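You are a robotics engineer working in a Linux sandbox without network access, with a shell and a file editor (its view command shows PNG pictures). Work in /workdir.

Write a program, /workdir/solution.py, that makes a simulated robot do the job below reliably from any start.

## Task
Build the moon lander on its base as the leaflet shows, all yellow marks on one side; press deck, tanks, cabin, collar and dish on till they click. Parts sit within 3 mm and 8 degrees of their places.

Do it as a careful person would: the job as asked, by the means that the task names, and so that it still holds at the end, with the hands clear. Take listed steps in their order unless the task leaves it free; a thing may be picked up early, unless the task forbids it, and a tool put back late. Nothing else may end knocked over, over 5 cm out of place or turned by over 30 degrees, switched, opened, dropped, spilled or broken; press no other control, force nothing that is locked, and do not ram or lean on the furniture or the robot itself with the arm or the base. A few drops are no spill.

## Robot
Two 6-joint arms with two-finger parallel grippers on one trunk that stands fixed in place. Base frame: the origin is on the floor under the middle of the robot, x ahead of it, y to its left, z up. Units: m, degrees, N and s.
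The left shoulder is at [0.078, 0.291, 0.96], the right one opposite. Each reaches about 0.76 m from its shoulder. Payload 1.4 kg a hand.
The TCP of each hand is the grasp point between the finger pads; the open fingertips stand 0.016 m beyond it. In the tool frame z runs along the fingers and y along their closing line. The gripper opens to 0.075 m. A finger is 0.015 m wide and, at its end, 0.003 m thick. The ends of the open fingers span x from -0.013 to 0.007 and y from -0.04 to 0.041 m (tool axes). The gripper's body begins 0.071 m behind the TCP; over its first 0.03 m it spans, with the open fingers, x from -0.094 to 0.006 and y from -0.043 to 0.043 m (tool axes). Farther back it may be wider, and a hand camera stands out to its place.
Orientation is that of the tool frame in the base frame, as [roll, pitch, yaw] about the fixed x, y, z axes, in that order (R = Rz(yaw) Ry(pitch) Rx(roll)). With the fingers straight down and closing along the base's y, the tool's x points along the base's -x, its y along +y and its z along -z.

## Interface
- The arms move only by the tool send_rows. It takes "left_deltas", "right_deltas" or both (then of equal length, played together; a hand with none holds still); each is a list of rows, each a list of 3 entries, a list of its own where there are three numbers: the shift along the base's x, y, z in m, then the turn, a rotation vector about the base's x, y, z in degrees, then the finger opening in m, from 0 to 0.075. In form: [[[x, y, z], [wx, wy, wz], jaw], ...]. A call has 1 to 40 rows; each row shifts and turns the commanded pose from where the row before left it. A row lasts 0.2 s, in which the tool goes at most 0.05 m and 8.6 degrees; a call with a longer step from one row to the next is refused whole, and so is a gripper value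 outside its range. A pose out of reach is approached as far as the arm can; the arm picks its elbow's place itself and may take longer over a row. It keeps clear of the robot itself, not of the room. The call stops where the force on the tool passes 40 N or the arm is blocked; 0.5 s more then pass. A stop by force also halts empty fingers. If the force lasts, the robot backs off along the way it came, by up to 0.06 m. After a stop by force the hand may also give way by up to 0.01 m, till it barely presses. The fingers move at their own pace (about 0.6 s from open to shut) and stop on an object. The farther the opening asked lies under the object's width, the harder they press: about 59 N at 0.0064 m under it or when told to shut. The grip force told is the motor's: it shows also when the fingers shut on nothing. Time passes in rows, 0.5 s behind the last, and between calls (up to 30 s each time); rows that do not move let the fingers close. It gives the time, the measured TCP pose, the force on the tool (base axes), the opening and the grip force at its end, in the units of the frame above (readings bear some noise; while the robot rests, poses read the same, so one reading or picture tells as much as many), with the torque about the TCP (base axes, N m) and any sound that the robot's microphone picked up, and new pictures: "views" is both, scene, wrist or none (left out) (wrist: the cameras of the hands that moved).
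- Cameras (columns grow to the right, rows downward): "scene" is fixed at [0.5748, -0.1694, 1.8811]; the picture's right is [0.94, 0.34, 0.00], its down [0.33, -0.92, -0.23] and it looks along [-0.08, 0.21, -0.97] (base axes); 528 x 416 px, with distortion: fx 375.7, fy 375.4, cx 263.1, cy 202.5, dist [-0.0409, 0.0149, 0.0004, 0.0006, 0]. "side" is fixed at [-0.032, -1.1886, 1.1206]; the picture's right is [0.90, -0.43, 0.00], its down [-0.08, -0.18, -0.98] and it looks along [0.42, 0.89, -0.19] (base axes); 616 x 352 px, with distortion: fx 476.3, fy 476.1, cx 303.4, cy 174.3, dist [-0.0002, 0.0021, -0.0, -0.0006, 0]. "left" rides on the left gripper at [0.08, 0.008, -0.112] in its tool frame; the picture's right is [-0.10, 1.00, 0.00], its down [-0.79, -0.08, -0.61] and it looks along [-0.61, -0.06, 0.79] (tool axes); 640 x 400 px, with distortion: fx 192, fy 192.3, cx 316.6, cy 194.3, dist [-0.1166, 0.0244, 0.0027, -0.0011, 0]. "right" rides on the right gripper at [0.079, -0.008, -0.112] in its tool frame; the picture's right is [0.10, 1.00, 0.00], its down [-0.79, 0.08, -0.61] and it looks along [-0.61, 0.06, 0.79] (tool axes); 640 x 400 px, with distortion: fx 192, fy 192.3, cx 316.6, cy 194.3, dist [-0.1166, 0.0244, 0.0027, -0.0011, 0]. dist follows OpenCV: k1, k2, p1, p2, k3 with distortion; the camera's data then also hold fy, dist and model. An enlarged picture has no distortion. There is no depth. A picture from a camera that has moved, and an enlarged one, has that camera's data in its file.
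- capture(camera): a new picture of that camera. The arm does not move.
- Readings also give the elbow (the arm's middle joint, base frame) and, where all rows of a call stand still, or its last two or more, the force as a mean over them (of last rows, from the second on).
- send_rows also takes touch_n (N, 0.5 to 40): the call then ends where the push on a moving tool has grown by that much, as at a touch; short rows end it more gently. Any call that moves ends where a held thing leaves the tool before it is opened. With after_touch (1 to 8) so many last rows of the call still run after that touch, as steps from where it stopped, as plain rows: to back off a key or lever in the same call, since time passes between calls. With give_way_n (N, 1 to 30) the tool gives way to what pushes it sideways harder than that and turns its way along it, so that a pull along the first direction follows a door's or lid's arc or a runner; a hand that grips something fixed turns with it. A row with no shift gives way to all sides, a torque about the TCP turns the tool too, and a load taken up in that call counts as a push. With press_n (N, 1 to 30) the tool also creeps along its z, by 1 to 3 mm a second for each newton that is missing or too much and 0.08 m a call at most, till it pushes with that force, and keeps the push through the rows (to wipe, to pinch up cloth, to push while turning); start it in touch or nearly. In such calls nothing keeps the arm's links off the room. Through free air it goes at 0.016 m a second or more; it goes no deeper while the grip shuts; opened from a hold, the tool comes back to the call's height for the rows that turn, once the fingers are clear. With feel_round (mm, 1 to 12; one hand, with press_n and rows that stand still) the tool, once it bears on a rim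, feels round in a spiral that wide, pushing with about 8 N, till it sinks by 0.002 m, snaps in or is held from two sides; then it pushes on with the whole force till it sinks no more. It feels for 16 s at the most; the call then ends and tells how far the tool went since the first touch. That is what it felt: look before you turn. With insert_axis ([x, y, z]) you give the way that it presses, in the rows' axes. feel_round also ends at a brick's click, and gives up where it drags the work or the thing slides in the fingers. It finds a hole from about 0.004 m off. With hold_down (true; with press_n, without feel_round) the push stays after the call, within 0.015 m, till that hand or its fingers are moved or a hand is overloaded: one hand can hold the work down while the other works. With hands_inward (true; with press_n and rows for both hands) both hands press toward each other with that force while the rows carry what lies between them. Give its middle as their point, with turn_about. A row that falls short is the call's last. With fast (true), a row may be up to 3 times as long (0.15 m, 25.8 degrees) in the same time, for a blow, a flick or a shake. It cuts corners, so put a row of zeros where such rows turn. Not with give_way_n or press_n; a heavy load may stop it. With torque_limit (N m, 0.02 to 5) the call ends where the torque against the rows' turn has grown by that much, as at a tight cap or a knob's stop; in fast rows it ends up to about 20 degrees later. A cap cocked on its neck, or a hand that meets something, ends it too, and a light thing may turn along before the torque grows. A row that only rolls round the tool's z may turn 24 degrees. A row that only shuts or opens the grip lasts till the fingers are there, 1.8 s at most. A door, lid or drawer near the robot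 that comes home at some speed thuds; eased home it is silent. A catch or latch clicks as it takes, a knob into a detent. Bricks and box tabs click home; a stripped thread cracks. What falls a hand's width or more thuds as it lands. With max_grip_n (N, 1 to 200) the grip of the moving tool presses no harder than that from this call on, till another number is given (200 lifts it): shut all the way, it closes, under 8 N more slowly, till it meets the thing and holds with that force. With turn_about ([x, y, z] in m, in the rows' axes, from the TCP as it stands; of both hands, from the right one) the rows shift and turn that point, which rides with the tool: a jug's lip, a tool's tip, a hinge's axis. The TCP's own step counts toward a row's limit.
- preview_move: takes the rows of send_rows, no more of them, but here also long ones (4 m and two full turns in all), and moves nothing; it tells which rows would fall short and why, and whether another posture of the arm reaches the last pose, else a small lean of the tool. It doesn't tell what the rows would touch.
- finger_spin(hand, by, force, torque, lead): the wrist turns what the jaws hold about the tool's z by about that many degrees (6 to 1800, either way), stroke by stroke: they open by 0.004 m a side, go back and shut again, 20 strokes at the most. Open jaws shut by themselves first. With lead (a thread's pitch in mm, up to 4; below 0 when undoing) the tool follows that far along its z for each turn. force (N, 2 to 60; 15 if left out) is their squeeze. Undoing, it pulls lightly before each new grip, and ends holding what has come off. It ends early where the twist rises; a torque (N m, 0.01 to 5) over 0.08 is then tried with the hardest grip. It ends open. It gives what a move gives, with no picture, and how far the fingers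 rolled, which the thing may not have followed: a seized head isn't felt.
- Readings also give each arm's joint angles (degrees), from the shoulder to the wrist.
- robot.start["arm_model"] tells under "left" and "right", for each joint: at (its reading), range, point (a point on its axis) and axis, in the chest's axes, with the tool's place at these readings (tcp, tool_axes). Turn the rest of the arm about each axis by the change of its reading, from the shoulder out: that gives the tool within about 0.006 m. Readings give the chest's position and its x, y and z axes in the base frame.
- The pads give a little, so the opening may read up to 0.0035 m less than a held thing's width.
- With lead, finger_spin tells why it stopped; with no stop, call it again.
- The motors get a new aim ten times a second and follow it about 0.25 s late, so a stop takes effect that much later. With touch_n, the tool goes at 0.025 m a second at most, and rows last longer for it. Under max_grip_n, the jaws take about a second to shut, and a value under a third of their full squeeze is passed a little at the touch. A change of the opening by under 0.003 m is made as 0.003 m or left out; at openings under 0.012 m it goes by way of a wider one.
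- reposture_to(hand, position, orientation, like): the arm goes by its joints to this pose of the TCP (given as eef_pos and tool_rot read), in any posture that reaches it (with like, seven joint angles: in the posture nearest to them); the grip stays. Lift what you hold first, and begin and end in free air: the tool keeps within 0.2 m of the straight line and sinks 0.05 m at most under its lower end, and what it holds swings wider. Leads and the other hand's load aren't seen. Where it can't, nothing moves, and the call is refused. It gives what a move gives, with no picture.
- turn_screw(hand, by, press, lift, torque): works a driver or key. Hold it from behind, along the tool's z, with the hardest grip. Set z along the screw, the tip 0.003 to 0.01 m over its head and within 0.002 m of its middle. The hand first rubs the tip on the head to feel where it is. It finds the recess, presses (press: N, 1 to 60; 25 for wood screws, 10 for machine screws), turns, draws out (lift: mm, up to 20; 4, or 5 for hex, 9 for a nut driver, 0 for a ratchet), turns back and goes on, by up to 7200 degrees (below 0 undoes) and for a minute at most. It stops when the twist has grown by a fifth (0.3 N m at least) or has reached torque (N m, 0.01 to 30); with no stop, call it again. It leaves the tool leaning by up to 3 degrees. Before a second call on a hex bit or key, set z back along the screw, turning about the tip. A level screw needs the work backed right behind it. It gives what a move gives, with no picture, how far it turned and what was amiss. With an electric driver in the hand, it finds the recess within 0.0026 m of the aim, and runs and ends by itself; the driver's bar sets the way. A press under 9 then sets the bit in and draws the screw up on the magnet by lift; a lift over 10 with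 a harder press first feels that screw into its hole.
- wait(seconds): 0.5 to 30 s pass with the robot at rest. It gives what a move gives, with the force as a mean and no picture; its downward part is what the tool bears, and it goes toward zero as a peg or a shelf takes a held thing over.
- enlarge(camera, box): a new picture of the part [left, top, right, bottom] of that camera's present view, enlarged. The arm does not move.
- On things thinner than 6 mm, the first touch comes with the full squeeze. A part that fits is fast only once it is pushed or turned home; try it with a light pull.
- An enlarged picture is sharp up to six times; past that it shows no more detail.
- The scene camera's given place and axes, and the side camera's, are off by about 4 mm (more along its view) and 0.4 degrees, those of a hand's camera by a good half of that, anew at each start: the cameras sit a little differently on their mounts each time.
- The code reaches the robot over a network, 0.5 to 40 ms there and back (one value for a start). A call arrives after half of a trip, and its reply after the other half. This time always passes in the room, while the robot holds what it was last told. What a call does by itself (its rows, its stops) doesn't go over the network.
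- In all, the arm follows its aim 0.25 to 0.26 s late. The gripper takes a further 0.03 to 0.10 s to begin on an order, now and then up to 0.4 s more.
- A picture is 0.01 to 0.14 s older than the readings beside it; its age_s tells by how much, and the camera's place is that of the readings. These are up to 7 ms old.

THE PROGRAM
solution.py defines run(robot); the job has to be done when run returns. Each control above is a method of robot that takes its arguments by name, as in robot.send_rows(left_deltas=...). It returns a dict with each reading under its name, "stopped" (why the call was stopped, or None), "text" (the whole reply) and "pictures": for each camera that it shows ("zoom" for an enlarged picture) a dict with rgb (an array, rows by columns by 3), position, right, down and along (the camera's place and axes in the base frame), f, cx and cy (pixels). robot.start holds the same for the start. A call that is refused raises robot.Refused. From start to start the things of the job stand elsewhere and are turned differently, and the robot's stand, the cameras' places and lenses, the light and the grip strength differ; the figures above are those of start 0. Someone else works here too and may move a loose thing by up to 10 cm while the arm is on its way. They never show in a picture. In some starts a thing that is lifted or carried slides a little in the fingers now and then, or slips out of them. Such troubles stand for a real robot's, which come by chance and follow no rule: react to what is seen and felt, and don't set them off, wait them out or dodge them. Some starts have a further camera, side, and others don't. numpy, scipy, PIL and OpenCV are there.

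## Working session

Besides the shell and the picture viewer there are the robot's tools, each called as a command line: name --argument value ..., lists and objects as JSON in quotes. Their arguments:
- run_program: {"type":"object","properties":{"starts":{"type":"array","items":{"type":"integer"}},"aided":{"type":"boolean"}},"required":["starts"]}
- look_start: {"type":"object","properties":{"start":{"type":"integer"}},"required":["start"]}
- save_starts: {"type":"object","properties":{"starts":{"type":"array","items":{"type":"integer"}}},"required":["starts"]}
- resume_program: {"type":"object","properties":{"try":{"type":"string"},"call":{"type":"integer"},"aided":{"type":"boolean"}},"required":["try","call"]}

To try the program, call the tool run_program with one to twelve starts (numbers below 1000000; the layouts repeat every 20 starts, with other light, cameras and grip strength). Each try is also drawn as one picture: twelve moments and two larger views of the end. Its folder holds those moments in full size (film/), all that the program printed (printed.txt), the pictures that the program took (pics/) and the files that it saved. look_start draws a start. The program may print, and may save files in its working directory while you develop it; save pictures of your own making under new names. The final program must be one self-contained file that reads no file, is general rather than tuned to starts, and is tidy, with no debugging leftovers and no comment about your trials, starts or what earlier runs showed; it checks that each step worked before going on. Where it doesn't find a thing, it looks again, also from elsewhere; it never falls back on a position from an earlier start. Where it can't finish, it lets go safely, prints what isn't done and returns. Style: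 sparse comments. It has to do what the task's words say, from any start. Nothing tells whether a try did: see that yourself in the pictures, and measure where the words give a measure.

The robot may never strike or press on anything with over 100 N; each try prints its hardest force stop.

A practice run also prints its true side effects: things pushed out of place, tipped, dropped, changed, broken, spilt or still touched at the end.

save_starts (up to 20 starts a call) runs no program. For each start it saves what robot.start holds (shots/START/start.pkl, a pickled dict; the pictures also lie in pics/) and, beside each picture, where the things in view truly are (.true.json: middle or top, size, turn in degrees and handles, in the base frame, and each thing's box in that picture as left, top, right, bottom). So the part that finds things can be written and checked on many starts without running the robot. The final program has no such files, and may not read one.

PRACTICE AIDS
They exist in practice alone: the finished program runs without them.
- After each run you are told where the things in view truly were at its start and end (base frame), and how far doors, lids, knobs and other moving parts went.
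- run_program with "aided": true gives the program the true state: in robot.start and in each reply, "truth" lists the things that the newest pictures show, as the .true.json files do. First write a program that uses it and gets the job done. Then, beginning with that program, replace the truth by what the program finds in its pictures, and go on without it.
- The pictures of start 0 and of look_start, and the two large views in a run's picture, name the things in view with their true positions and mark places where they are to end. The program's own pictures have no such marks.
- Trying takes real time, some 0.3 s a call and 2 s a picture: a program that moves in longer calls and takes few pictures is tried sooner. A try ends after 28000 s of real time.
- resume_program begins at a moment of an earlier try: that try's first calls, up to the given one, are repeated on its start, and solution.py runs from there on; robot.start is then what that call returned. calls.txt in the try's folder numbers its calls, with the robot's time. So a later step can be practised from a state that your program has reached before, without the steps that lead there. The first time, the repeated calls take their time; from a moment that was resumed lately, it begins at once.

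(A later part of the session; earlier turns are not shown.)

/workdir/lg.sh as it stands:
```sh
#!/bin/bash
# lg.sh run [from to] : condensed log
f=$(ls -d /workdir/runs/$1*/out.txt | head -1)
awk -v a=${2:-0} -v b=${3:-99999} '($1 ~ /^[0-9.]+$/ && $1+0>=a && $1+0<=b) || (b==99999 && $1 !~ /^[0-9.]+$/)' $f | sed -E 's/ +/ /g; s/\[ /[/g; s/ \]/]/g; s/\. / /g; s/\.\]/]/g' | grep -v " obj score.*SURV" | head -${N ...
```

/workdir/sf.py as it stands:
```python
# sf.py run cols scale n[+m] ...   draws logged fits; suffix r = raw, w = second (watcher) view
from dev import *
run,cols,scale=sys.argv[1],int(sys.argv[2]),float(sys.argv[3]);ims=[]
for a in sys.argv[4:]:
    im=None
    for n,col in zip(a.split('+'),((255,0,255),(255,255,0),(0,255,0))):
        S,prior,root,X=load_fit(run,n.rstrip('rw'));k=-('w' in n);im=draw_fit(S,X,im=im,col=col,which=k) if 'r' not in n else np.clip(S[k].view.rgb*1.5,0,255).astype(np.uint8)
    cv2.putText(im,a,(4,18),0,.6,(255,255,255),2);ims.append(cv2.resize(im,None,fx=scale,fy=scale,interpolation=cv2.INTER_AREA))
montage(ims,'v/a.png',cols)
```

```bash
cd /workdir; cat src/e_arm.py
```

```text
# ---------------------------------------------------------------- arms; joint angles in degrees

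LOW, HIGH = np.array([-148, -88, 20, -88, 2, -118.0]), np.array([173, 118, 175, 88, 178, 118.0])
STIFFNESS = np.radians([80, 80, 80, 10, 10, 10])
WRIST, FLANGE = np.array([0.044, 0, 0.1662]), turn(EY, 90)
PARK = np.array([-55, -25, 115, 75, 90, 0.0])
SLOP = spread(1.0, 0.25)


class Hitch(Exception):
    """A step did not go as planned."""


class Stop(Hitch):
    """An arm did not get to the end of its rows."""


class Controls:
    """Calls the robot's controls and counts the clicks that it hears."""

    def __init__(self, robot):
        self.robot, self.start, self.clicks = robot, robot.start, 0
        self.calls = 0  #DEV

    def __call__(self, control, **arguments):
        self.calls += 1  #DEV
        try:
            reply = getattr(self.robot, control)(**arguments)
        except self.robot.Refused as refusal:
            raise Hitch(f"{control} was refused: {refusal}") from None
        self.clicks += bool(re.search(r"heard:.*(snap|click)", reply["text"]))
        log_reply(control, reply)  #DEV
        return reply


def shoulder(side):
    return np.array([0.06, -0.3 * side, 0.9601])


def chain(side, q):
    """The tool's pose, and each joint's axis with a point on it."""
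    yaw, upper = turn(EZ, side * q[..., 0]), q[..., 1]
    fore = upper + q[..., 2] - 90
    links = [yaw] + [yaw @ turn(EY, a) for a in (upper, fore, fore + q[..., 3])]
    points = [np.broadcast_to(shoulder(side), yaw.shape[:-1])]
    for R, link in zip(links, ((0.02, 0, 0), (0, 0, 0.264), (0.245, 0, 0.06), (0.074, 0, 0))):
        points.append(points[-1] + R @ link)
    wrist = links[3] @ turn(EZ, -side * (q[..., 4] - 90))
    R = wrist @ turn(EX, side * q[..., 5]) @ FLANGE
    axes = [side * yaw @ EZ] + [yaw @ EY] * 3 + [-side * links[3] @ EZ, side * wrist @ EX]
    return frame(R, points[-1] + R @ WRIST), np.stack(axes, -2), np.stack(points + points[-1:], -2)


def forearm(side, q):
    points = chain(side, q)[2]
    return np.linspace(points[..., 2, :], points[..., 3, :], 5, axis=-2)


def posture(side, T):
    """Joint angles for tool poses; not a number where they are out of reach."""
    R = T[..., :3, :3]
    wrist = T[..., :3, 3] - R @ WRIST - shoulder(side)
    yaw = np.degrees(np.arctan2(wrist[..., 1], wrist[..., 0]))
    M = turn(EZ, -yaw) @ R @ FLANGE.T
    pitch = np.arctan2(-M[..., 2, 0], M[..., 0, 0])
    x, z = norm(wrist[..., :2]) - 0.02 - 0.074 * np.cos(pitch), wrist[..., 2] + 0.074 * np.sin(pitch)
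    cosine = (x * x + z * z + 0.264 ** 2 - 0.245 ** 2 - 0.06 ** 2) / (2 * np.hypot(x, z) * 0.264)
    upper = np.pi / 2 - np.arctan2(z, x) - np.arccos(np.where(abs(cosine) < 1, cosine, np.nan))
    fore = np.arctan2(0.06, 0.245) - np.arctan2(z - 0.264 * np.cos(upper), x - 0.264 * np.sin(upper))
    bend, roll = np.arcsin(M[..., 1, 0].clip(-1, 1)), np.arctan2(-M[..., 1, 2], M[..., 1, 1])
    q = np.degrees([upper, fore - upper + np.pi / 2, pitch - fore, np.pi / 2 - side * bend, side * roll])
    return np.moveaxis(np.concatenate([[side * yaw], q]), 0, -1)


def leverage(side, q, point):
    """How a point on the tool shifts, and how the tool turns, with one degree of each joint."""
    _, axes, points = chain(side, q)
    return np.radians(np.swapaxes(np.concatenate([np.cross(axes, point[..., None, :] - points), axes], -1), -1, -2))


def windup(side, q, point, force):
    """How far the joints must be aimed past q for the tool to push with a force at a point."""
    return force @ np.degrees(leverage(side, q, point)[..., :3, :]) / STIFFNESS


def sliding(side, q, point):
    """Which way, and how readily, a point on the tool slides when it is lowered onto something: the wrist gives."""
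    J = leverage(side, q, point)[:3, 3:]
    give = unit(J @ J[2])
    return give * give[2] * [1, 1, 0]


def weights(q):
    """The measure in which the arm's own weight bends each joint."""
    upper, fore, hand = np.radians([q[..., 1], q[..., 1] + q[..., 2] - 90, q[..., 1:4].sum(-1) - 90])
    wrist = np.sin(hand) * np.cos(np.radians(q[..., 4]))
    return np.stack([0 * upper, np.sin(upper) - 0.6, np.cos(fore) - 0.9, np.cos(hand), wrist, 0 * upper], -1)


class Arm:
    """One arm with its camera. It learns from pictures how its true pose differs from its readings."""

    def __init__(self, robot, name):
        self.robot, self.name, self.side = robot, name, 1 if name == "right" else -1
        self.q, self.play, self.slack = None, np.zeros(6), np.array([0.08, 0, 0, 0, 0.03, 0])
        self.way = self.way_seen = np.zeros(6)
        self.read(robot.start)
        self.aim, self.jaw = self.q, WIDEST
        self.lens = View(robot.start["pictures"][name])
        self.mount = self.given_mount = inv(chain(self.side, self.q)[0]) @ self.lens.given
        # Joint zeros, sag, shift of the shoulder and turn of the tool.
        self.errors, self.trim = np.zeros(18), np.eye(4)
        self.doubt = np.diag(np.r_[[1, 1.5, 1.5, 2.5, 2, 2], [0, 1, 1, 1, 0.7, 0], [0.01] * 3, [0.005] * 3] ** 2)
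        self.seen_at, self.moved = self.q, 1
        self.drag = np.outer([-1, 1], [0.42, 1.4, 1.0, 0.9, 0.6, 0.5])
        self.part = self.grip = None

    def read(self, reply):
        R = Rotation.from_euler("xyz", reply[self.name + "_tool_rot"], degrees=True).as_matrix()
        self.note(posture(self.side, frame(R, reply[self.name + "_eef_pos"])))
        self.width, self.force = reply[self.name + "_grip_width"], np.array(reply[self.name + "_contact_force"])

    def note(self, q):
        """Takes in new joint angles; a link trails its motor by the play of the gear."""
        if np.isfinite(q).all():
            if self.q is not None:
                self.play = (self.play + q - self.q).clip(-self.slack, self.slack)
            self.q = q

    def bent(self, q):
        return self.errors[:6] + self.errors[6:12] * weights(q)

    def pose_at(self, q):
        T = chain(self.side, q + self.bent(q))[0]
        return self.trim @ shifted(T, self.errors[12:15]) @ frame(rot(self.errors[15:]))

    def joints_for(self, T):
        q = posture(self.side, shifted(inv(self.trim) @ T @ frame(rot(-self.errors[15:])), -self.errors[12:15]))
        return q - self.bent(q - self.errors[:6])

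    def nearest(self, T):
        """The posture for a pose; at the end of its reach the tool leans a little to get there."""
        q, low, high = self.joints_for(T), LOW + [2, 2, 6, 2, 2, 2], HIGH - 2
        if ((low < q) & (q < high)).all():
            return q
        found = least_squares(lambda q: between(self.pose_at(q), T) / np.diag(spread(1, 1.5)),
                              np.where(np.isfinite(q), q, self.q).clip(low, high), bounds=(low, high))
        if norm(found.fun) > 8:
            raise Hitch(f"the {self.name} arm cannot reach")
        return found.x

    @property
    def links(self):
        return self.q - self.play

    @property
    def pose(self):
        return self.pose_at(self.links)

    @property
    def load(self):
        """The pose of the part in the hand."""
        return self.pose @ inv(self.grip.T)

    def shapes(self):
        return hand_shapes(self.pose, self.width)

    def camera_change(self):
        """How the camera's pose changes with the errors."""
        T = self.pose
        camera = apply(T, self.mount[:3, 3])
        J = leverage(self.side, self.links + self.bent(self.q), camera - self.errors[12:15])
        tool = np.c_[np.cross(T[:3, :3].T, camera - T[:3, 3]), T[:3, :3].T].T
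        return np.c_[J, J * weights(self.q), np.eye(6, 3), tool]

    def camera_spread(self):
        """How far off the camera may be; the errors drift as the posture changes."""
        self.moved, self.seen_at = min(abs(self.q - self.seen_at).max() / 30, 1), self.q
        self.doubt = self.doubt + self.moved * np.diag(np.r_[[0.2] * 6, [0] * 6, [0.0006] * 3, [0.001] * 3] ** 2)
        change = self.camera_change()
        return np.linalg.cholesky(change @ self.doubt @ change.T + SLOP ** 2)

    def learn_play(self, camera):
        """The play of the first joint shows in a small move back."""
        if self.way[0] * self.way_seen[0] < 0 and self.moved < 0.12:
            sway = self.camera_change()[:3, 0]
            excess = self.way[0] * between(self.pose @ self.mount, camera)[:3] @ sway / (sway @ sway)
            self.slack[0] = np.clip(self.slack[0] - 0.35 * excess, 0, 0.3)
            self.play[0] = self.way[0] * self.slack[0]
            log("  play", round(excess, 2), round(self.slack[0], 2))  #DEV
        self.way_seen = self.way

    def learn(self, camera, cov):
        """Takes in where the camera truly is. What the errors do not explain is kept as a trim."""
        self.learn_play(camera)
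        self.trim, start, change = np.eye(4), self.errors, self.camera_change()
        gain = self.doubt @ change.T @ np.linalg.inv(change @ self.doubt @ change.T + cov + SLOP ** 2)
        for _ in range(2):
            self.errors = start + gain @ (between(self.pose @ self.mount, camera) + change @ (self.errors - start))
        self.doubt = self.doubt - gain @ change @ self.doubt
        self.trim = camera @ inv(self.pose @ self.mount)

    def picture(self, points=None, margin=0.01):
        """The whole view of the hand's camera, or a close view of some points."""
        self.lens.T = self.pose @ self.mount
        view = take_picture(self.robot, self.name, self.lens, points, margin)
        self.note(posture(self.side, view.given @ inv(self.given_mount)))
        view.T = self.pose @ self.mount
        view.riders = [(shape, inv(view.T) @ T, grow * MM) for (shape, T), grow in zip(self.shapes(), (0.8, 0.8, 4))]
        return view

    def resume(self):
        """Aims the arm at where it stands, after its aim got lost."""
        T = chain(self.side, self.q)[0]
        angles = Rotation.from_matrix(T[:3, :3]).as_euler("xyz", degrees=True)
        self.aim = self.q
        with contextlib.suppress(Hitch):
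            self.read(self.robot("reposture_to", hand=self.name, position=T[:3, 3].tolist(), orientation=angles.tolist()))

    def send(self, aims, jaw=None):
        """Plays one row for each aim, or more where a step is too long."""
        self.jaw = self.jaw if jaw is None else float(np.clip(jaw, 0, WIDEST))
        path = [self.aim]
        for aim in np.clip(aims, LOW - [0, 0, 4, 0, 0, 0] + 0.5, HIGH - 0.5):
            for count in itertools.count(1):
                part = np.linspace(path[-1], aim, count + 1)
                T = chain(self.side, part)[0]
                step = between(T[:-1], T[1:])
                if norm(step[:, :3]).max() < 0.042 and np.degrees(norm(step[:, 3:]).max()) < 8.2:
                    path += list(part[1:])
                    break
        T = chain(self.side, np.array(path))[0]
        rows = [[step[:3].tolist(), np.degrees(step[3:]).tolist(), self.jaw] for step in between(T[:-1], T[1:])]
        for first in range(0, len(rows), 40):
            reply = self.robot("send_rows", **{self.name + "_deltas": rows[first:first + 40]})
            self.aim = path[min(first + 40, len(rows))]
            self.read(reply)
            if reply["stopped"] or "out of reach" in reply["text"]:
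                self.resume()
                raise Stop(f"the {self.name} arm was stopped")

    def rest(self):
        """The aim at which no joint is drawn either way."""
        return self.q + self.drag.mean(0)

    def follow(self, path, jaw=None, hold=3):
        """Moves the links through postures, leading each motor by its friction and play, and lets up at the end."""
        path = np.vstack([self.links, path])
        steps, way, ways = np.diff(path, axis=0), np.zeros(6), []
        for step in steps:
            way = np.where(abs(step) > 0.03, np.sign(step), way)
            ways.append(way)
        ways = np.array(ways)
        motors = path[1:] + np.where(ways, ways * self.slack, self.play)
        aims = motors + self.drag.mean(0) + ways * np.ptp(self.drag, axis=0) / 2
        before = self.q
        self.send([*aims, *[aims[-1]] * hold, motors[-1] + self.drag.mean(0)], jaw)
        if abs(self.q - motors[-1]).max() > 12:
            self.resume()
            raise Stop(f"the {self.name} arm was held back")
        travel = np.where(abs(steps).sum(0) > 1.5, 1, (self.q - before) * way)
        self.play = np.where(travel > 2 * self.slack, way * self.slack, self.play)
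        self.way = np.where(travel > 0.15, way, np.where(travel > 0.04, self.way * (way == self.way), self.way))
        for j in np.flatnonzero(way * hold):
            lag, k = aims[-1, j] - self.q[j], int(way[j] > 0)
            if travel[j] < 0.08:
                self.drag[k, j] += way[j] * (0.08 if j == 0 else 0.2)
            elif abs(lag - self.drag[k, j]) < 1.5 and (j < 3 or travel[j] == 1):
                self.drag[k, j] += (0.6 if j == 0 else 0.35) * (lag - self.drag[k, j])
        log_follow(self, before, way, aims[-1], motors[-1], len(aims), hold)  #DEV

    def straight(self, goal, step=0.01):
        """Postures along a straight line from the tool's pose to a goal."""
        T = self.pose
        twist = between(T, goal)
        count = int(max(norm(twist[:3]) / step, np.degrees(norm(twist[3:])) / 5)) + 1
        return np.array([self.nearest(nudged(T, twist * share)) for share in np.linspace(0, 1, count + 1)[1:]])

    def trimmed(self, goal, point, slack=0.9):
        """A posture that takes a point of the tool to where it lies at the goal. The wrist sticks and slips,
        so where it is nearly right it stays, and the big joints make up for it."""
        q = self.nearest(goal)
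        q[3:] = np.where(abs(q - self.links) < slack, self.links, q)[3:]
        for _ in range(2):
            at = apply(self.pose_at(q), point)
            q[:3] += np.linalg.solve(leverage(self.side, q, at)[:3, :3], apply(goal, point) - at)
        return q

    def settle(self, goal, within, point=PAD, tries=4):
        for _ in range(tries):
            miss = between(self.pose @ frame(p=point), goal @ frame(p=point))
            log("  settle", np.round(miss[:3] / MM, 1), np.round(np.degrees(miss[3:]), 1))  #DEV
            if norm(miss[:3]) < within and np.degrees(norm(miss[3:])) < 2:
                return
            q = self.trimmed(goal, point)
            self.follow([np.where(abs(q - self.links) < 0.07, self.links, q)])

    def set_jaw(self, opening):
        self.send([self.aim] * 2, opening)
```

```bash
cd /workdir; ./lg.sh 018_start65 1262 1275 | cut -c1-200 | tail -32
```

```text
1263.7 pushed 6 F [1.6 -0.1 7.6]
1264.7 fit#591 cabin cam score 0.00 n 0 strain 0.0 [0 0 0] [0 0 0]
1264.7 fit#592 cabin cam score 0.00 n 0 strain 0.0 [0 0 0] [0 0 0]
1264.7 fit#593 base+deck+cabin+wing+bell+orange tank+orange tank+white tank+white tank+rover+leg+leg+leg+leg cam score 0.53 n 573 strain 6.6 [2.1 1.7 0.3] [0.1 -0.5 0]
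1264.7 fit#594 cabin cam score 0.87 n 233 strain 0.1 [-0.3 -0 0.2] [0 0 -0]
1264.7 fit#595 wing+wing obj score 0.86 n 521 strain 2.5 [-1.8 -1.5 0.1] [0.2 0 0]
1264.7 STUDY [-0.27 -0.52 0.6] [-0.1 1 -0.9] F [-0.6 2.5 3.2] grip [38 -21.9 1]
1264.7 NOTE sunk 1 along -0.5 across 0.4 above -10.6 slide 0.1
1267.2 pushed 4 F [0.2 0.3 5.1]
1267.9 fit#596 cabin cam score 0.00 n 0 strain 0.0 [0 0 0] [0 0 0]
1267.9 fit#597 cabin cam score 0.00 n 0 strain 0.0 [0 0 0] [0 0 0]
1267.9 fit#598 base+deck+cabin+wing+bell+orange tank+orange tank+white tank+white tank+rover+leg+leg+leg+leg cam score 0.53 n 585 strain 0.1 [0.1 0.2 -0.1] [0 -0 -0]
1267.9 fit#599 cabin cam score 0.83 n 255 strain 0.0 [-0.1 -0.1 -0.1] [-0 -0 0]
1267.9 fit#600 wing+wing obj score 0.86 n 513 strain 0.0 [-0.2 -0.2 0.1] [0.1 0 0.1]
1267.9 STUDY [-0.25 -0.5 0.59] [-0 1.1 -0.8] F [-1.5 1.9 2.8] grip [37.8 -21.7 0.9]
1272.3 follow left step [3.32 -3.11 7.48 -4.26 3.29 0.14] miss [0.04 0.35 0.52 -0.39 -0.05 0.2]
1272.3 fit#601 cabin cam score 0.33 n 31 strain 1.7 [0.1 -0.5 2.1] [-0 -0.2 -0]
1272.3 fit#602 cabin cam score 0.33 n 17 strain 1.4 [0.6 -2.7 2.4] [-0 -0.1 -0.6]
1272.3 fit#603 cabin cam score 0.84 n 288 strain 0.0 [0.1 0 -0.1] [-0 -0 -0]
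1272.3 fit#604 wing+wing obj score 0.73 n 690 strain 20.7 [-3.3 -0.7 5.3] [3.8 -2.1 0]
1272.3 CHECK wing 0.73 690 [4.7 4.3]
1272.3 HITCH fit < advance < <lambda> < persist the wing did not stay on its seat
1272.3 route right spare 2.0 rows 19 [0 0] [0 0]
```

```bash
cd /workdir; python sf.py 018_start65 2 1 600 600w 604 604w; ls runs/018_start65 runs/018_start65/dbg | grep -v "^[0-9]*.pkl" | grep -v state | head -30
```

```text
runs/018_start65:
calls.txt
dbg
film
film.png
moves.txt
out.txt
pics
printed.txt
solution.py

runs/018_start65/dbg:
survey1289.jpg
survey1289.pkl
survey1298.jpg
survey1298.pkl
survey1307.jpg
survey1307.pkl
survey1317.jpg
survey1317.pkl
survey1327.jpg
survey1327.pkl
survey6.jpg
survey6.pkl
```

View /workdir/v/a.png

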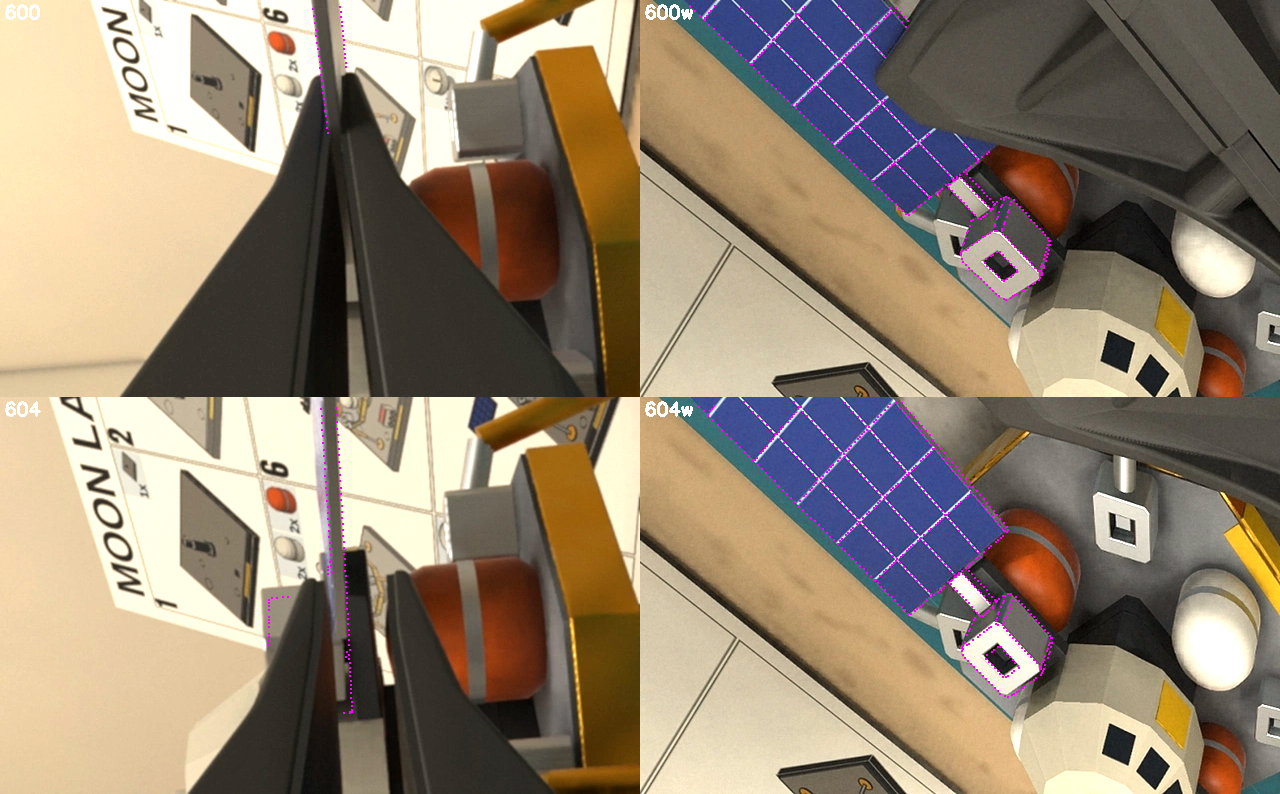

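```bash
cd /workdir; cat src/h_find.py src/h_scan.py
```

```text
# ---------------------------------------------------------------- finding things from above

GRAIN = 0.6 * MM
SURVEYED = np.array([[-0.23, -0.58], [0.31, 0.58]])


def largest(mask):
    count, labels, stats, _ = cv2.connectedComponentsWithStats(mask.astype(np.uint8))
    return labels == (1 + stats[1:, 4].argmax() if count > 1 else -1)


def find_mat(view):
    """The pose of the mat, from its colour; its length tells how far away it lies."""
    r, g, b = view.blurred(1.0).transpose(2, 0, 1)
    teal = ((g - r > 0.2) & (b - r > 0.15) & (b - g < 0.22)).astype(np.uint8)
    rows, columns = np.nonzero(largest(cv2.morphologyEx(teal, cv2.MORPH_OPEN, np.ones((3, 3)))))
    if len(rows) < 2000:
        raise Hitch("the mat is not in view")
    eye = view.T[:3, 3]
    points = view.on_plane(np.c_[columns, rows], eye[2] - 1) - eye
    middle, sides, yaw = cv2.minAreaRect((points[:, :2] / MM).astype(np.float32))
    yaw = (yaw + 90 * (sides[0] > sides[1]) + 90) % 180 - 90
    T = frame(turn(EZ, yaw), eye + np.r_[middle, -1000] * 2 * MAT.high[1] / max(sides))
    return fit([Sight(view, MAT)], T, spread([8, 8, 15], 1.5)[:, [0, 1, 2, 5]]).T


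def overview(robot, camera, wide, mat):
    """A sharp picture of the mat and its surroundings as from straight above, pieced together from close views."""
    (x0, y0), (x1, y1) = SURVEYED
    size = (np.array([y1 - y0, x1 - x0]) // GRAIN).astype(int)
    x, y, height = apply(inv(mat), wide.T[:3, 3])
    picture = dict(rgb=np.zeros((size[1], size[0], 3), np.uint8), position=wide.T[:3, 3], f=height / GRAIN,
                   right=-mat[:3, 1], down=-mat[:3, 0], along=-mat[:3, 2], cx=(y1 - y) / GRAIN, cy=(x1 - x) / GRAIN)
    whole, done = View(picture), np.zeros(size[::-1], np.uint8)
    pixels = np.stack(np.meshgrid(np.arange(16, size[0], 32), np.arange(16, size[1], 32)), -1)
    grid, free = whole.on_plane(pixels, mat[2, 3]), np.ones(pixels.shape[:2], bool)
    for shape, T, grow in wide.riders:
        free &= ~shape.hides(inv(T)[:3, 3], apply(inv(wide.T @ T), grid), grow + 0.004).reshape(free.shape)
    wanted = wide.pixels(grid[free.ravel()])
    wanted, tile = wanted[wide.inside(wanted, 1)], np.round(wide.size / 4.6)
    while len(wanted):
        row = wanted[wanted[:, 1] < wanted[:, 1].min() + tile[1] - 10]
        corner = np.floor([row[:, 0].min() - 5, row[:, 1].min() - 5]).clip(0, wide.size - tile)
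        last = np.where(corner + tile < wide.size, corner + tile - 4, wide.size)
        wanted = wanted[(wanted >= last).any(1) | (wanted < corner).any(1)]
        close = View(robot("enlarge", camera=camera, box=[int(v) for v in np.r_[corner, corner + tile]])["pictures"]["zoom"])
        (left, top), (right, bottom) = corner.astype(int), (corner + tile).astype(int)
        exposed = cv2.convertScaleAbs(close.rgb, alpha=wide.rgb[top:bottom, left:right].mean() / close.rgb.mean())
        warp = whole.matrix @ whole.T[:3, :3].T @ wide.T[:3, :3] @ np.linalg.inv(close.matrix)
        inner = cv2.distanceTransform(np.pad(np.ones(close.size[::-1] - 2, np.uint8), 1), cv2.DIST_C, 3).clip(0, 255)
        inner, rgb = (cv2.warpPerspective(image, warp, size.tolist()) for image in (inner.astype(np.uint8), exposed))
        whole.rgb[inner > done], done = rgb[inner > done], np.maximum(inner, done)
    whole.rgb[cv2.resize(free.astype(np.uint8), size.tolist()) == 0] = 0
    whole.T = fit([Sight(whole, MAT, [], mat)], whole.T, spread(6, 0.4)).T
    return whole


# Ranges of brightness, red less green and blue less green, in logarithms, once the light is allowed for.
PALETTE = {
    "table": [(-1.0, 0.5, 0.27, 0.37, -0.23, -0.12)],
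    "mat": [(-1.1, 0.25, -0.5, -0.14, 0.1, 0.22)],
    "label": [(0.2, 0.8, 0.1, 0.25, -0.22, 0.08), (-2.0, 0.2, 0.05, 0.28, -0.25, 0.1)],
    "moon": [(-0.5, 0.38, 0.15, 0.21, 0.01, 0.06)],
    "wood": [(-1.3, 0.5, 0.22, 0.46, -0.46, -0.18)],
    "white": [(-0.2, 1.2, 0.07, 0.21, -0.04, 0.15), (-0.9, 0.1, -0.02, 0.24, -0.1, 0.13)],
    "cream": [(-0.7, 0.9, 0.13, 0.25, -0.11, 0.03)],
    "grey": [(-0.3, 0.6, 0.1, 0.17, 0.08, 0.14)],
    "chrome": [(-2.5, 1.2, -0.08, 0.24, -0.06, 0.2), (-2.5, -0.3, -0.55, 0.4, -0.25, 0.22)],
    "dark": [(-2.5, -0.1, -0.08, 0.21, 0.02, 0.2), (-2.5, -0.8, -0.55, 0.22, -0.04, 0.25)],
    "gold": [(-2.0, 0.7, -0.3, 0.55, -1.8, -0.42), (-2.0, -0.7, -0.35, 0.2, -0.5, -0.15)],
    "yellow": [(-0.9, 0.6, 0.12, 0.45, -1.9, -0.6)],
    "orange": [(-1.6, 0.3, 0.6, 1.15, -1.3, -0.25)],
    "red": [(-0.8, 0.3, 0.75, 1.45, -0.1, 0.1)],
    "copper": [(-2.0, 0.3, 0.42, 0.56, -0.42, -0.16), (-2.0, -0.7, 0.2, 0.56, -0.42, -0.1)],
    "blue": [(-1.0, 1.2, -0.2, 0.16, 0.25, 0.95), (0.4, 1.2, 0.0, 0.16, 0.1, 0.3)]}
COLOURS = list(PALETTE)
MAT_TONE, TABLE_TONE = np.array([[-0.185, -0.315, 0.175], [0.185, 0.315, -0.175]], np.float32)
OUTLOOKS = np.array([turn(EZ, 137.508 * k) @ [np.sqrt(1 - z * z), 0, z] for k, z in enumerate(np.linspace(-1, 1, 130))])


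def likeness(tones, colour):
    ranges = np.array(PALETTE[colour], np.float32)
    off = [np.maximum(np.maximum(r[::2] - tones, tones - r[1::2]), 0) * np.float32([7, 32, 32]) for r in ranges]
    return np.exp(-np.min([np.einsum("...c,...c", d, d) for d in off], 0))


def grown(mask, by):
    return cv2.dilate(mask.astype(np.uint8), cv2.getStructuringElement(cv2.MORPH_ELLIPSE, (2 * by + 1,) * 2)) > 0


def filled(mask):
    hull = cv2.convexHull(np.argwhere(mask)[:, ::-1].astype(np.int32)) if mask.any() else np.zeros((1, 2), np.int32)
    return cv2.fillConvexPoly(np.zeros(mask.shape, np.uint8), hull, 1) > 0


@functools.cache
def looks(shape, count=48):
    """For each outlook, points of the surface that show, their colours, and the area of the whole.
    Small patches of colour get more than their share of the points."""
    step, out = min(shape.radius / 16, 0.0018), []
    grid = np.stack(np.meshgrid(*[np.arange(-shape.radius, shape.radius, step)] * 2, [-1]), -1).reshape(-1, 3)
    for outlook in OUTLOOKS:
        eye, rays = shape.centre + outlook, grid @ swing(EZ, outlook).T
        depth, colours = shape.cast(eye, rays)
        hit = np.flatnonzero(np.isfinite(depth))
        codes = np.array([COLOURS.index(c) for c in colours[hit]])
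        order = np.argsort(codes, kind="stable")
        share = np.cumsum(np.bincount(codes)[codes[order]] ** -0.4)
        k = order[np.searchsorted(share, (np.arange(count) + np.arange(count) * 0.618 % 1) / count * share[-1])]
        out.append((outlook + rays[hit[k]] * depth[hit[k], None], codes[k], len(hit) * step ** 2))
    return [np.array(v) for v in zip(*out)]


def attitudes(kind):
    """Sets of orientations in which to look for a thing: one for each way it usually lies, and one for all others."""
    sets = [turn(EZ, np.arange(0, 360, 360 if kind.round and R[2, 2] > 0.99 else 8)) @ R for R in kind.rests]
    if kind.round:
        return sets + [np.array([swing(EZ, up) for up in OUTLOOKS])]
    yaws = turn(EZ, np.arange(0, 360, 18))
    return sets + [np.vstack([yaws @ swing(up, EZ) for up in OUTLOOKS])] * bool(kind.seats)


def at_rest(kind, R):
    """What would point up, in the thing's own axes, in the nearest of the ways in which it usually lies."""
    up, ups = R[..., None, 2, :], np.array([rest[2] for rest in kind.rests])
    if kind.round:
        ups = unit(up * [1, 1, 0]) * norm(ups[:, :2])[:, None] + ups * EZ
    ups = np.broadcast_to(ups, up.shape[:-2] + ups.shape[-2:])
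    return np.take_along_axis(ups, angle(up, ups).argmin(-1)[..., None, None], -2)[..., 0, :]


def unrest(kind, R):
    return angle(R[..., 2, :], at_rest(kind, R))


def levelled(part):
    R = swing(part.T[:3, :3] @ at_rest(part.kind, part.T[:3, :3]), EZ) @ part.T[:3, :3]
    return frame(R, part.centre - R @ part.shape.centre)


class Scan:
    """A view from above, with the evidence at each pixel that a part of each colour lies there."""

    def __init__(self, view, world, known, doubted=()):
        self.view, self.world, self.known, self.doubted = view, world, list(known), doubted
        self.small = small = view.halved()
        image = np.log(cv2.GaussianBlur(small.rgb.astype(np.float32), (0, 0), 0.5) + 5)
        tones = np.dstack([image.mean(2), image[..., 0] - image[..., 1], image[..., 2] - image[..., 1]])
        self.depth, codes = np.full(tones.shape[:2], np.inf), np.zeros(tones.shape[:2], int)
        for thing in known:
            at, depth, colours = self.rendered(thing)
            nearer = depth < self.depth[at]
            self.depth[at], codes[at] = np.where(nearer, depth, self.depth[at]), np.where(nearer, colours, codes[at])
        shown = ~grown(small.rgb.max(2) == 0, 2)
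        tones -= np.median(tones[shown & (codes == COLOURS.index("mat"))], 0) - MAT_TONE
        table = (likeness(tones, "table") > 0.5) & (codes == 0)
        if table.sum() > 1000:
            tones -= (np.median(tones[table], 0) - TABLE_TONE) / 2
        tones[(small.rgb > 248).sum(2) > 1] = 0.8, 0.14, 0.07
        self.like = np.array([likeness(tones, colour) for colour in COLOURS])
        self.plain = np.max([self.like[k] * grown(codes == k, 2) for k in np.unique(codes)], 0)
        lit = (self.like[:2].max(0) > 0.5) & (tones[..., 0] > -0.35)
        floor = (lit.sum(1) < 0.4 * shown.sum(1)) & ~np.logical_or.accumulate((codes > 0).any(1)[::-1])[::-1]
        floor = np.convolve(floor, np.ones(9), "same") > 6
        self.top, self.open = ~np.logical_or.accumulate(floor)[:, None] & shown, shown
        border = grown(cv2.Canny((codes + 20 * self.top).astype(np.uint8) * 6, 1, 1), 2)
        self.plain[border] = cv2.morphologyEx(self.plain, cv2.MORPH_CLOSE, np.ones((3, 3)))[border]
        cover = self.depth < small.T[2, 3] - world.mat.T[2, 3] - 0.02
        against = (1 - self.like) * (0.4 + 0.6 * self.plain) * np.where(cover, 0.15, 1).astype(np.float32)
        self.evidence = np.where(self.top, self.like * (1 - self.plain) - against, 0.8 * self.like - 0.5)
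        self.shut(~shown)
        self.leaflet = self.shut_leaflet()

    def shut(self, mask):
        self.open &= ~mask
        self.evidence[:, mask], self.blurs = -0.15, {}

    def rendered(self, thing):
        """The pixels that a thing covers, how far below the camera it is there, and its colours."""
        view = self.small
        uv = view.pixels(thing.corners)
        low, high = (np.clip(v, 0, view.size).astype(int) for v in (uv.min(0), uv.max(0) + 2))
        rows, columns = np.mgrid[low[1]:high[1], low[0]:high[0]].reshape(2, -1)
        rays, T = view.rays(np.c_[columns, rows]), inv(thing.T) @ view.T
        depth, colours = thing.shape.cast(T[:3, 3], rays / rays[:, 2:] @ T[:3, :3].T)
        hit = np.isfinite(depth)
        return (rows[hit], columns[hit]), depth[hit], np.array([COLOURS.index(c) for c in colours[hit]], int)

    def claim(self, part):
        mask = np.zeros(self.open.shape, bool)
        mask[self.rendered(part)[0]] = True
        self.shut(grown(mask, 1))
        self.known.append(part)

    def blobs(self, colours, least):
        """Patches of these colours that nothing explains."""
        mask = self.evidence[colours].max(0) > 0.4
        count, labels = cv2.connectedComponents(grown(cv2.medianBlur(mask.astype(np.uint8), 3), 4).astype(np.uint8))
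        sizes = np.bincount(labels[mask], minlength=count) * (2 * GRAIN) ** 2
        return [(labels == k) & mask for k in range(1, count) if sizes[k] > least]

    def merit(self, kind, R, centres, blur):
        """How well the colours fit a part in each orientation R, for each of the points that go with it."""
        if blur not in self.blurs:
            self.blurs[blur] = np.array([cv2.GaussianBlur(e, (0, 0), blur) for e in self.evidence])
        view, (_, height, width) = self.small, self.evidence.shape
        middle = centres.mean(-2)
        outlook = (np.einsum("nji,nj->ni", R, view.T[:3, 3] - middle * np.ones((len(R), 1))) @ OUTLOOKS.T).argmax(1)
        points, codes, area = (v[outlook] for v in looks(kind.shape))
        anchor = view.pixels(middle)[..., None, :]
        pixels = np.rint(view.pixels(middle[..., None, :] + points @ R.transpose(0, 2, 1))).astype(np.int32)
        index = (codes * height + pixels[..., 1]) * width + pixels[..., 0]
        shifts = np.rint(view.pixels(centres) - anchor).astype(np.int32) @ [1, width]
        shifts = np.broadcast_to(shifts, (len(R), shifts.shape[-1]))
        means = [self.blurs[blur].take(index[k:k + 60, None] + shifts[k:k + 60, :, None], mode="clip").mean(2)
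                 for k in range(0, len(R), 60)]
        size = np.sqrt(area / looks(kind.shape)[2].mean())
        return np.vstack(means) * size[:, None]

    def guesses(self, kind, blob, R):
        """The poses near the orientations R, all unlike, that fit the colours of a blob best, each with its merit."""
        rng, shape = np.random.default_rng(0), kind.shape
        step = int(np.clip(shape.radius / (20 * GRAIN), 2, 5))
        pixels = np.argwhere(grown(blob, int(shape.radius / (10 * GRAIN)))[::step, ::step])[:, ::-1] * step
        below = self.depth[blob]
        level = self.view.T[2, 3] - np.median(below) if np.isfinite(below).mean() > 0.5 else self.world.mat.T[2, 3]
        centres = self.small.on_plane(pixels, level + 0.4 * shape.radius)
        merit = self.merit(kind, R, centres, 0.75 * step)
        tilt = 0.12 * (unrest(kind, R).max() > 1)
        best = np.argsort(-merit.max(1))[:45]
        R, centres = R[best], centres[merit[best].argmax(1)]
        for size in (1, 1, 0.7, 0.7, 0.5, 0.5, 0.3, 0.3):
            twist = rng.normal(size=(len(R), 24, 6)) * size * [0.002, 0.002, 0, tilt, tilt, 0.09] * rng.random((len(R), 24, 1))
            twist[:, 0] = 0
            T = nudged(frame(R, centres)[:, None], twist)
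            merit = self.merit(kind, T[..., :3, :3].reshape(-1, 3, 3), T[..., :3, 3].reshape(-1, 1, 3), 1.0).reshape(len(R), -1)
            T = T[np.arange(len(R)), merit.argmax(1)]
            R, centres = T[:, :3, :3], T[:, :3, 3]
        chosen, axes = [], [2] if kind.round else [0, 1, 2]
        for k in np.argsort(-merit.max(1)):
            if all(angle(R[k].T[axes], U[:3, :3].T[axes]).max() > 16 + 12 * kind.round or norm(apply(U, shape.centre) - centres[k]) > 0.008
                   for _, U in chosen):
                chosen.append((merit[k].max(), frame(R[k], centres[k] - R[k] @ shape.centre)))
        return chosen[:8 if kind.round else 5]

    def grounded(self, kind, T):
        """The pose moved along the line of sight to the lowest place that has room for the part."""
        points = apply(T, kind.shape.sample(200))
        points -= 0.002 * unit((points - points.mean(0)) * [1, 1, 0])
        ray = self.view.T[:3, 3] - apply(T, kind.shape.centre)
        rises = self.world.mat.T[2, 3] + MAT.low[2] - points[:, 2].min() + np.arange(0, 0.13, 0.0005)
        shifts = rises[:, None] * ray / ray[2]
        fixed = [thing for thing in self.known if not thing.kind or thing.seat is not None]
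        give = [0.0002 if thing.shape in (MAT, BASE) else 0.003 for thing in fixed]
        free = (gaps(points + shifts[:, None], np.zeros(len(points)), fixed, 0.001) + give).min(1) > 0
        return shifted(T, shifts[free.argmax()])

    def oddity(self, part):
        """How unlikely it is that a part lies as it does: legs lean on things, and others tip down over edges."""
        tilt = unrest(part.kind, part.T[:3, :3])
        if tilt < 0.1 or part.kind.name == "leg":
            return min(tilt / 60, 0.08)
        level = self.grounded(part.kind, levelled(part))
        raised = (part.centre - apply(level, part.shape.centre))[2]
        return min(tilt / 15, 0.06 if tilt < 45 and raised < 0.0005 else 0.35) + np.clip(60 * raised, 0, 0.1)

    def judged(self, kind, T, tilt):
        """The part fitted to the picture near a pose, with a score from its edges and colours."""
        T = self.grounded(kind, T)
        part = Thing(kind.shape, T, kind)
        others = [(thing.shape, thing.T, 0.0) for thing in self.known[1:]]
        sights = [Sight(self.view.around(part.corners, 30), kind.shape, others)]
        found = fit(sights, T, hinged(T, frame(p=part.centre), [2, 2, 0.3], [tilt, tilt, 8]), 2)
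        part.T = self.grounded(kind, found.T)
        at, depth, codes = self.rendered(part)
        shows = self.open[at] & (depth < self.depth[at] + 0.004)
        mask = np.zeros(self.open.shape, bool)
        mask[at] = True
        missed = self.evidence[:, grown(mask, 5) & ~grown(mask, 1) & self.top].max(0, initial=0).sum()
        colour = (self.evidence[codes, *at][shows].sum() - 0.7 * missed) / max(shows.sum(), 0.5 * len(shows), 1)
        odd = self.oddity(part) + 0.3 * sum(was.kind is kind and (was.off(part.T) < (0.012, 25)).all() for was in self.doubted)
        part.why = found.score, colour, odd  #DEV
        return found.score + colour - odd, part

    def best_of(self, kind, guesses):
        top = max(merit for merit, _ in guesses)
        poses = [T for merit, T in guesses if merit > 0.65 * top]
        if kind.ways == 1 and kind.name != "leg":
            poses += [max(guesses, key=lambda guess: guess[0])[1] @ frame(turn(EZ, 180))]
        fits = [self.judged(kind, T, 6.0 if unrest(kind, T[:3, :3]) > 0.1 else 0.001) for T in poses]
        for _, part in sorted(fits, key=lambda pair: -pair[0])[:2 * bool(kind.seats)]:
            fits += [self.judged(kind, part.T, 14.0), self.judged(kind, levelled(part), 0.001)]
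        for sc, q in fits * bool(os.environ.get("W")): log("      ", round(sc, 2), np.round(q.why, 2), np.round(q.T[2, :3], 2), np.round(q.centre, 3))  #DEV
        return max(fits, key=lambda pair: pair[0])

    def shut_leaflet(self):
        """Shuts out the card that leans behind the mat, and gives the room that it takes."""
        mat = self.world.mat.T
        white = self.evidence[[COLOURS.index("white"), COLOURS.index("cream")]].max(0) > 0.3
        rows, columns = np.nonzero(white)
        white[rows, columns] = apply(inv(mat), self.small.on_plane(np.c_[columns, rows], mat[2, 3]))[:, 0] > MAT.high[0] + 0.01
        card = largest(white)
        if card.any(0).sum() * 2 * GRAIN < 0.15:
            return []
        self.shut(grown(filled(card), 3))
        hull = cv2.approxPolyDP(cv2.convexHull(np.argwhere(card)[:, ::-1].astype(np.int32)), 2, True)[:, 0]
        hull = self.small.on_plane(hull, mat[2, 3] + MAT.low[2])
        a, b = max(zip(hull, np.roll(hull, 1, 0)), key=lambda ends: min(abs((ends[0] - ends[1])[1]), 0.12) - (ends[0] + ends[1])[0] / 4)
        along = unit(b - a) * np.sign((b - a)[1])
        T = frame(np.stack([np.cross(along, EZ), along, EZ], 1) @ turn(EY, 30), (a + b) / 2)
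        return [box_thing((0, -norm(b - a) / 2 - 0.01, 0), (0.03, norm(b - a) / 2 + 0.01, 0.28), T)]

    def find(self, kind, count):
        """Up to so many things of a kind."""
        _, codes, area = looks(kind.shape)
        colours = np.flatnonzero(np.bincount(codes.ravel()) > 0.08 * codes.size)
        found, guesses, fits = [], {}, {}
        while len(found) < count:
            merits = {}
            for blob in self.blobs(colours, 0.2 * np.median(area)):
                key = np.flatnonzero(blob).tobytes()
                if key not in guesses:
                    guesses[key] = [guess for R in attitudes(kind) for guess in self.guesses(kind, blob, R)]
                merits[key] = max(merit for merit, _ in guesses[key])
            score, part = 0, None
            for key in sorted(merits, key=merits.get, reverse=True)[:6]:
                if merits[key] > max(0.5 * max(merits.values()), 0.05) and score < 1.55:
                    fits[key] = fits.get(key) or self.best_of(kind, guesses[key])
                    score, part = max((score, part), fits[key], key=lambda pair: pair[0])
            log("  found", kind.name, round(score, 2), part and np.round(part.why, 2), np.round(list(merits.values()), 2), [round(float(fits[k][0]), 2) for k in merits if k in fits])  #DEV
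            if score < 0.85:
                break
            part.score = score  #DEV
            found.append(part)
            self.claim(part)
            fits = {key: pair for key, pair in fits.items() if norm(pair[1].centre - part.centre) > 2 * kind.shape.radius}
        return found
```

```bash
cd /workdir; python al.py 018_start44 | tail -22 | cut -c1-420; python al.py 018_start54 | tail -22| cut -c1-420
```

```text
52 bell pick L 0.2 |76 fit L 0.1 z[0.5 0 -0.9] c40 a5 s(-3.1,-0.7,-9.5) p4 =0.19,0.28,-0.14 C,bell,0.39,1124,[0.8,0.7]
119 rover pick R 0.5 |139 fit R 0.1 z[0 0.8 -0.6] c103 a7 s(-0.8,-0.4,-0.0) p6 s(-0.1,0.5,-5.1) p4 =0.43,0.02,0.3 C,rover,0.63,625,[0.4,1.7]
186 deck pick L 2.6 |214 fit L 0.0 z[0.5 -0.5 -0.7] c180 a4 s(-0.2,-0.1,-7.3) p13 SNAP p19 =0.07,-0.18,-0.55
253 leg pick R 1.2 |275 fit R 0.8 z[-0.7 0 -0.7] c230 a7 s(-1.4,-0.8,0.8) p6 s(0.0,-0.4,-10.5) p4 =-0.12,-0.35,-0.92 C,leg,0.71,584,[0.8,0.3]
314 leg pick R 4.6 |332 fit R 0.0 z[0 -0.8 -0.6] c283 a6 s(-1.8,0.2,1.4) p6 s(0.2,0.1,-9.6) p4 =-0.02,-0.64,-0.56 C,leg,0.69,607,[1.1,0.5]
373 leg pick R 7.5 |389 SD R 7.4
400 leg pick L 3.4 |426 fit L 0.0 z[-0 -0.7 -0.7] c353 a6 s(-0.6,0.2,-5.5) p4 =0.02,-0.13,0.33 C,leg,0.74,400,[0.6,0.9]
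468 leg pick R 10.0 |501 HO L 8.8 |538 fit L 2.5 z[0.6 0 -0.8] c421 a7 s(-0.3,-0.0,-3.7) p4 =0.39,-0.12,-0.32 C,leg,0.72,378,[0.5,0.7]
577 white tank pick L 0.3 |593 fit L 0.3 z[0.5 -0 -0.9] c469 a8 s(-0.4,-0.0,-4.6) p13 SNAP p19 =0.04,0.05,-0.02
636 white tank pick L 3.0 |647 fit L 2.4 z[0.6 -0 -0.8] c517 a4 s(-0.1,0.7,-4.5) SNAP p13 =-0.07,-0.9,-0.25
684 orange tank pick L 3.9 |705 fit L 1.3 z[-0.7 0 -0.8] c556 a3 s(-1.0,-1.6,0.1) p6 s(-0.4,-1.7,-0.0) s(-0.3,-1.7,-0.1) p6 s(1.2,-0.4,-6.9) p13 SNAP p19 =-1.16,-0.53,0.27
753 orange tank pick L 9.4 |771 HO R 7.5 |806 fit R 0.2 z[-0 -0.7 -0.7] c622 a7 s(-0.6,-0.1,-6.6) p13 SNAP p19 =0.09,0.26,-0.05
850 cabin pick L 0.8 |880 fit L 0.1 z[0.7 0.4 -0.7] c672 a3 s(-0.1,0.3,-1.3) p6 s(0.5,0.2,-7.7) p13 p19 p25 p31 =0.57,-0.12,0.42 p13 p19 p25 p31 =0.57,-0.13,0.23 p13 p19 p25 p31 =0.48,-0.23,0.28
   930 HITCH drive_home < fit < advance < <lambda> < persist the cabin does not go home |939 fit L 2.0 z[0.7 0.4 -0.7] c716 a11 s(-1.0,-0.8,-0.0) p6 s(0.5,0.2,-8.5) p13 p19 p25 p31 =0.53,-0.09,0.45 p13 p19 p25 p31 =0.5,-0.13,0.37 p13 p19 p25 p31 =0.47,-0.12,0.28
   1002 HITCH drive_home < fit < advance < <lambda> < persist the cabin does not go home |1012 fit L 3.9 z[0.6 0.4 -0.7] c784 a7 s(-1.9,-0.5,0.0) p6 s(0.3,0.3,-7.1) p13 p19 p25 p31 =0.36,-0.08,0.73 p13 p19 p25 p31 =0.3,-0.03,0.52 p13 p19 p25 p31 =0.39,0.07,0.43
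   1067 HITCH drive_home < fit < advance < <lambda> < persist the cabin does not go home |1076 fit L 5.8 z[0.6 0.4 -0.7] c840 a10 s(-2.0,0.2,0.0) p6 s(0.3,0.2,-6.7) p13 p19 p25 p31 =0.25,-0.06,0.77 p13 p19 p25 p31 =0.18,-0.1,0.66 p13 p19 p25 p31 =0.28,-0,0.55
   1138 HITCH drive_home < fit < advance < <lambda> < persist the cabin does not go home |1148 SD L 5.3
1164 cabin pick L 0.2 |1175 fit L 0.5 z[0.5 -0.3 -0.8] c922 a6 s(-0.2,0.2,-6.3) p13 p19 p25 p31 =0.22,-0.26,0.47 p13 p19 p25 p31 =0.35,-0.26,0.47 p13 p19 p25 p31 =0.19,-0.3,0.64
   1229 HITCH drive_home < fit < advance < <lambda> < persist the cabin does not go home |1237 fit L 2.4 z[0.5 -0.3 -0.8] c971 a4 s(-0.3,-0.3,-4.9) p13 p19 p25 p31 =0.33,-0.14,0.55 p13 p19 p25 p31 =0.33,-0.08,0.53 p13 p19 p25 p31 =0.3,-0.08,0.51
   1282 HITCH drive_home < fit < advance < <lambda> < persist the cabin does not go home
   1282 NOTE aborted
   1282 cpu 118 real 1926 MB 430
406 leg pick R 9.2
   418 HITCH inspect < pick < advance < <lambda> < persist the leg is not where it was
   428 NOTE base 0.8 [-0 0.2 0 -0 -0 0.3]
   428 NOTE survey 11 loose [('leg', 1.13)]
428 leg pick R 11.5
   457 HITCH close < pick < advance < <lambda> < persist the fingers missed the leg
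   466 NOTE base 0.81 [-0.1 0.3 0 -0 -0 -0]
   466 NOTE survey 11 loose []
466 leg pick R 11.6
   494 HITCH close < pick < advance < <lambda> < persist the fingers missed the leg
   504 NOTE base 0.8 [-0 0.2 0 0 -0 0.7]
   504 NOTE survey 11 loose [('leg', 1.14)]
504 leg pick R 12.9
   529 HITCH measure_load < pick < advance < <lambda> < persist the leg is not seen in the hand
   537 NOTE base 0.8 [0 0.2 0 -0 -0 0.9]
   537 NOTE survey 11 loose [('leg', 1.14)] |537 SD R 7.4
   558 HITCH measure_load < set_down < advance < <lambda> < persist the leg is not seen in the hand
   569 NOTE base 0.8 [-0 0.3 0 0 -0 -0.1]
   569 NOTE survey 11 loose [('leg', 1.14)] |569 SD R 7.4
   591 HITCH measure_load < set_down < advance < <lambda> < persist the leg is not seen in the hand
   591 NOTE aborted
   591 cpu 115 real 835 MB 436
```

```bash
cd /workdir; grep -n "found cabin\|found deck" runs/018_start44/out.txt | cut -c1-200; N=30 ./lg.sh 018_start44 850 882 | grep fit# | cut -c1-120
```

```text
7:   6.0   found deck 1.47 [0.7  0.77 0.  ] [ 1.01 -0.03] [1.47]
8:   6.0   found cabin 1.39 [0.61 0.84 0.06] [ 0.92 -0.19  0.01 -0.23] [1.39]
 865.6 fit#398 mat+base+rack+deck cam score 0.62 n 637 strain 3.5 [2.9 -1.5 1.3] [-0.3 -0.2 -0]
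 865.6 fit#399 cabin obj score 0.60 n 700 strain 0.4 [-0.6 0.7 1.1] [0.2 -0.2 0.2]
 869.5 fit#400 cabin obj score 0.63 n 658 strain 2.1 [0.8 -2.1 0.2] [-0.1 -0.3 -0]
 879.6 fit#401 cabin obj score 0.60 n 561 strain 0.2 [-0.2 0.3 0.4] [0 -0 0.1]
```

```bash
cd /workdir; python sf.py 018_start44 2 0.8 399 399r 401 401r; python - <<'E'
import cv2
im=cv2.imread('/workdir/runs/018_start44/dbg/survey6.jpg');print(im.shape)
cv2.imwrite('/workdir/v/b.png',cv2.resize(im[:500,:700],None,fx=1.2,fy=1.2))
E
```

```text
(900, 1933, 3)
```

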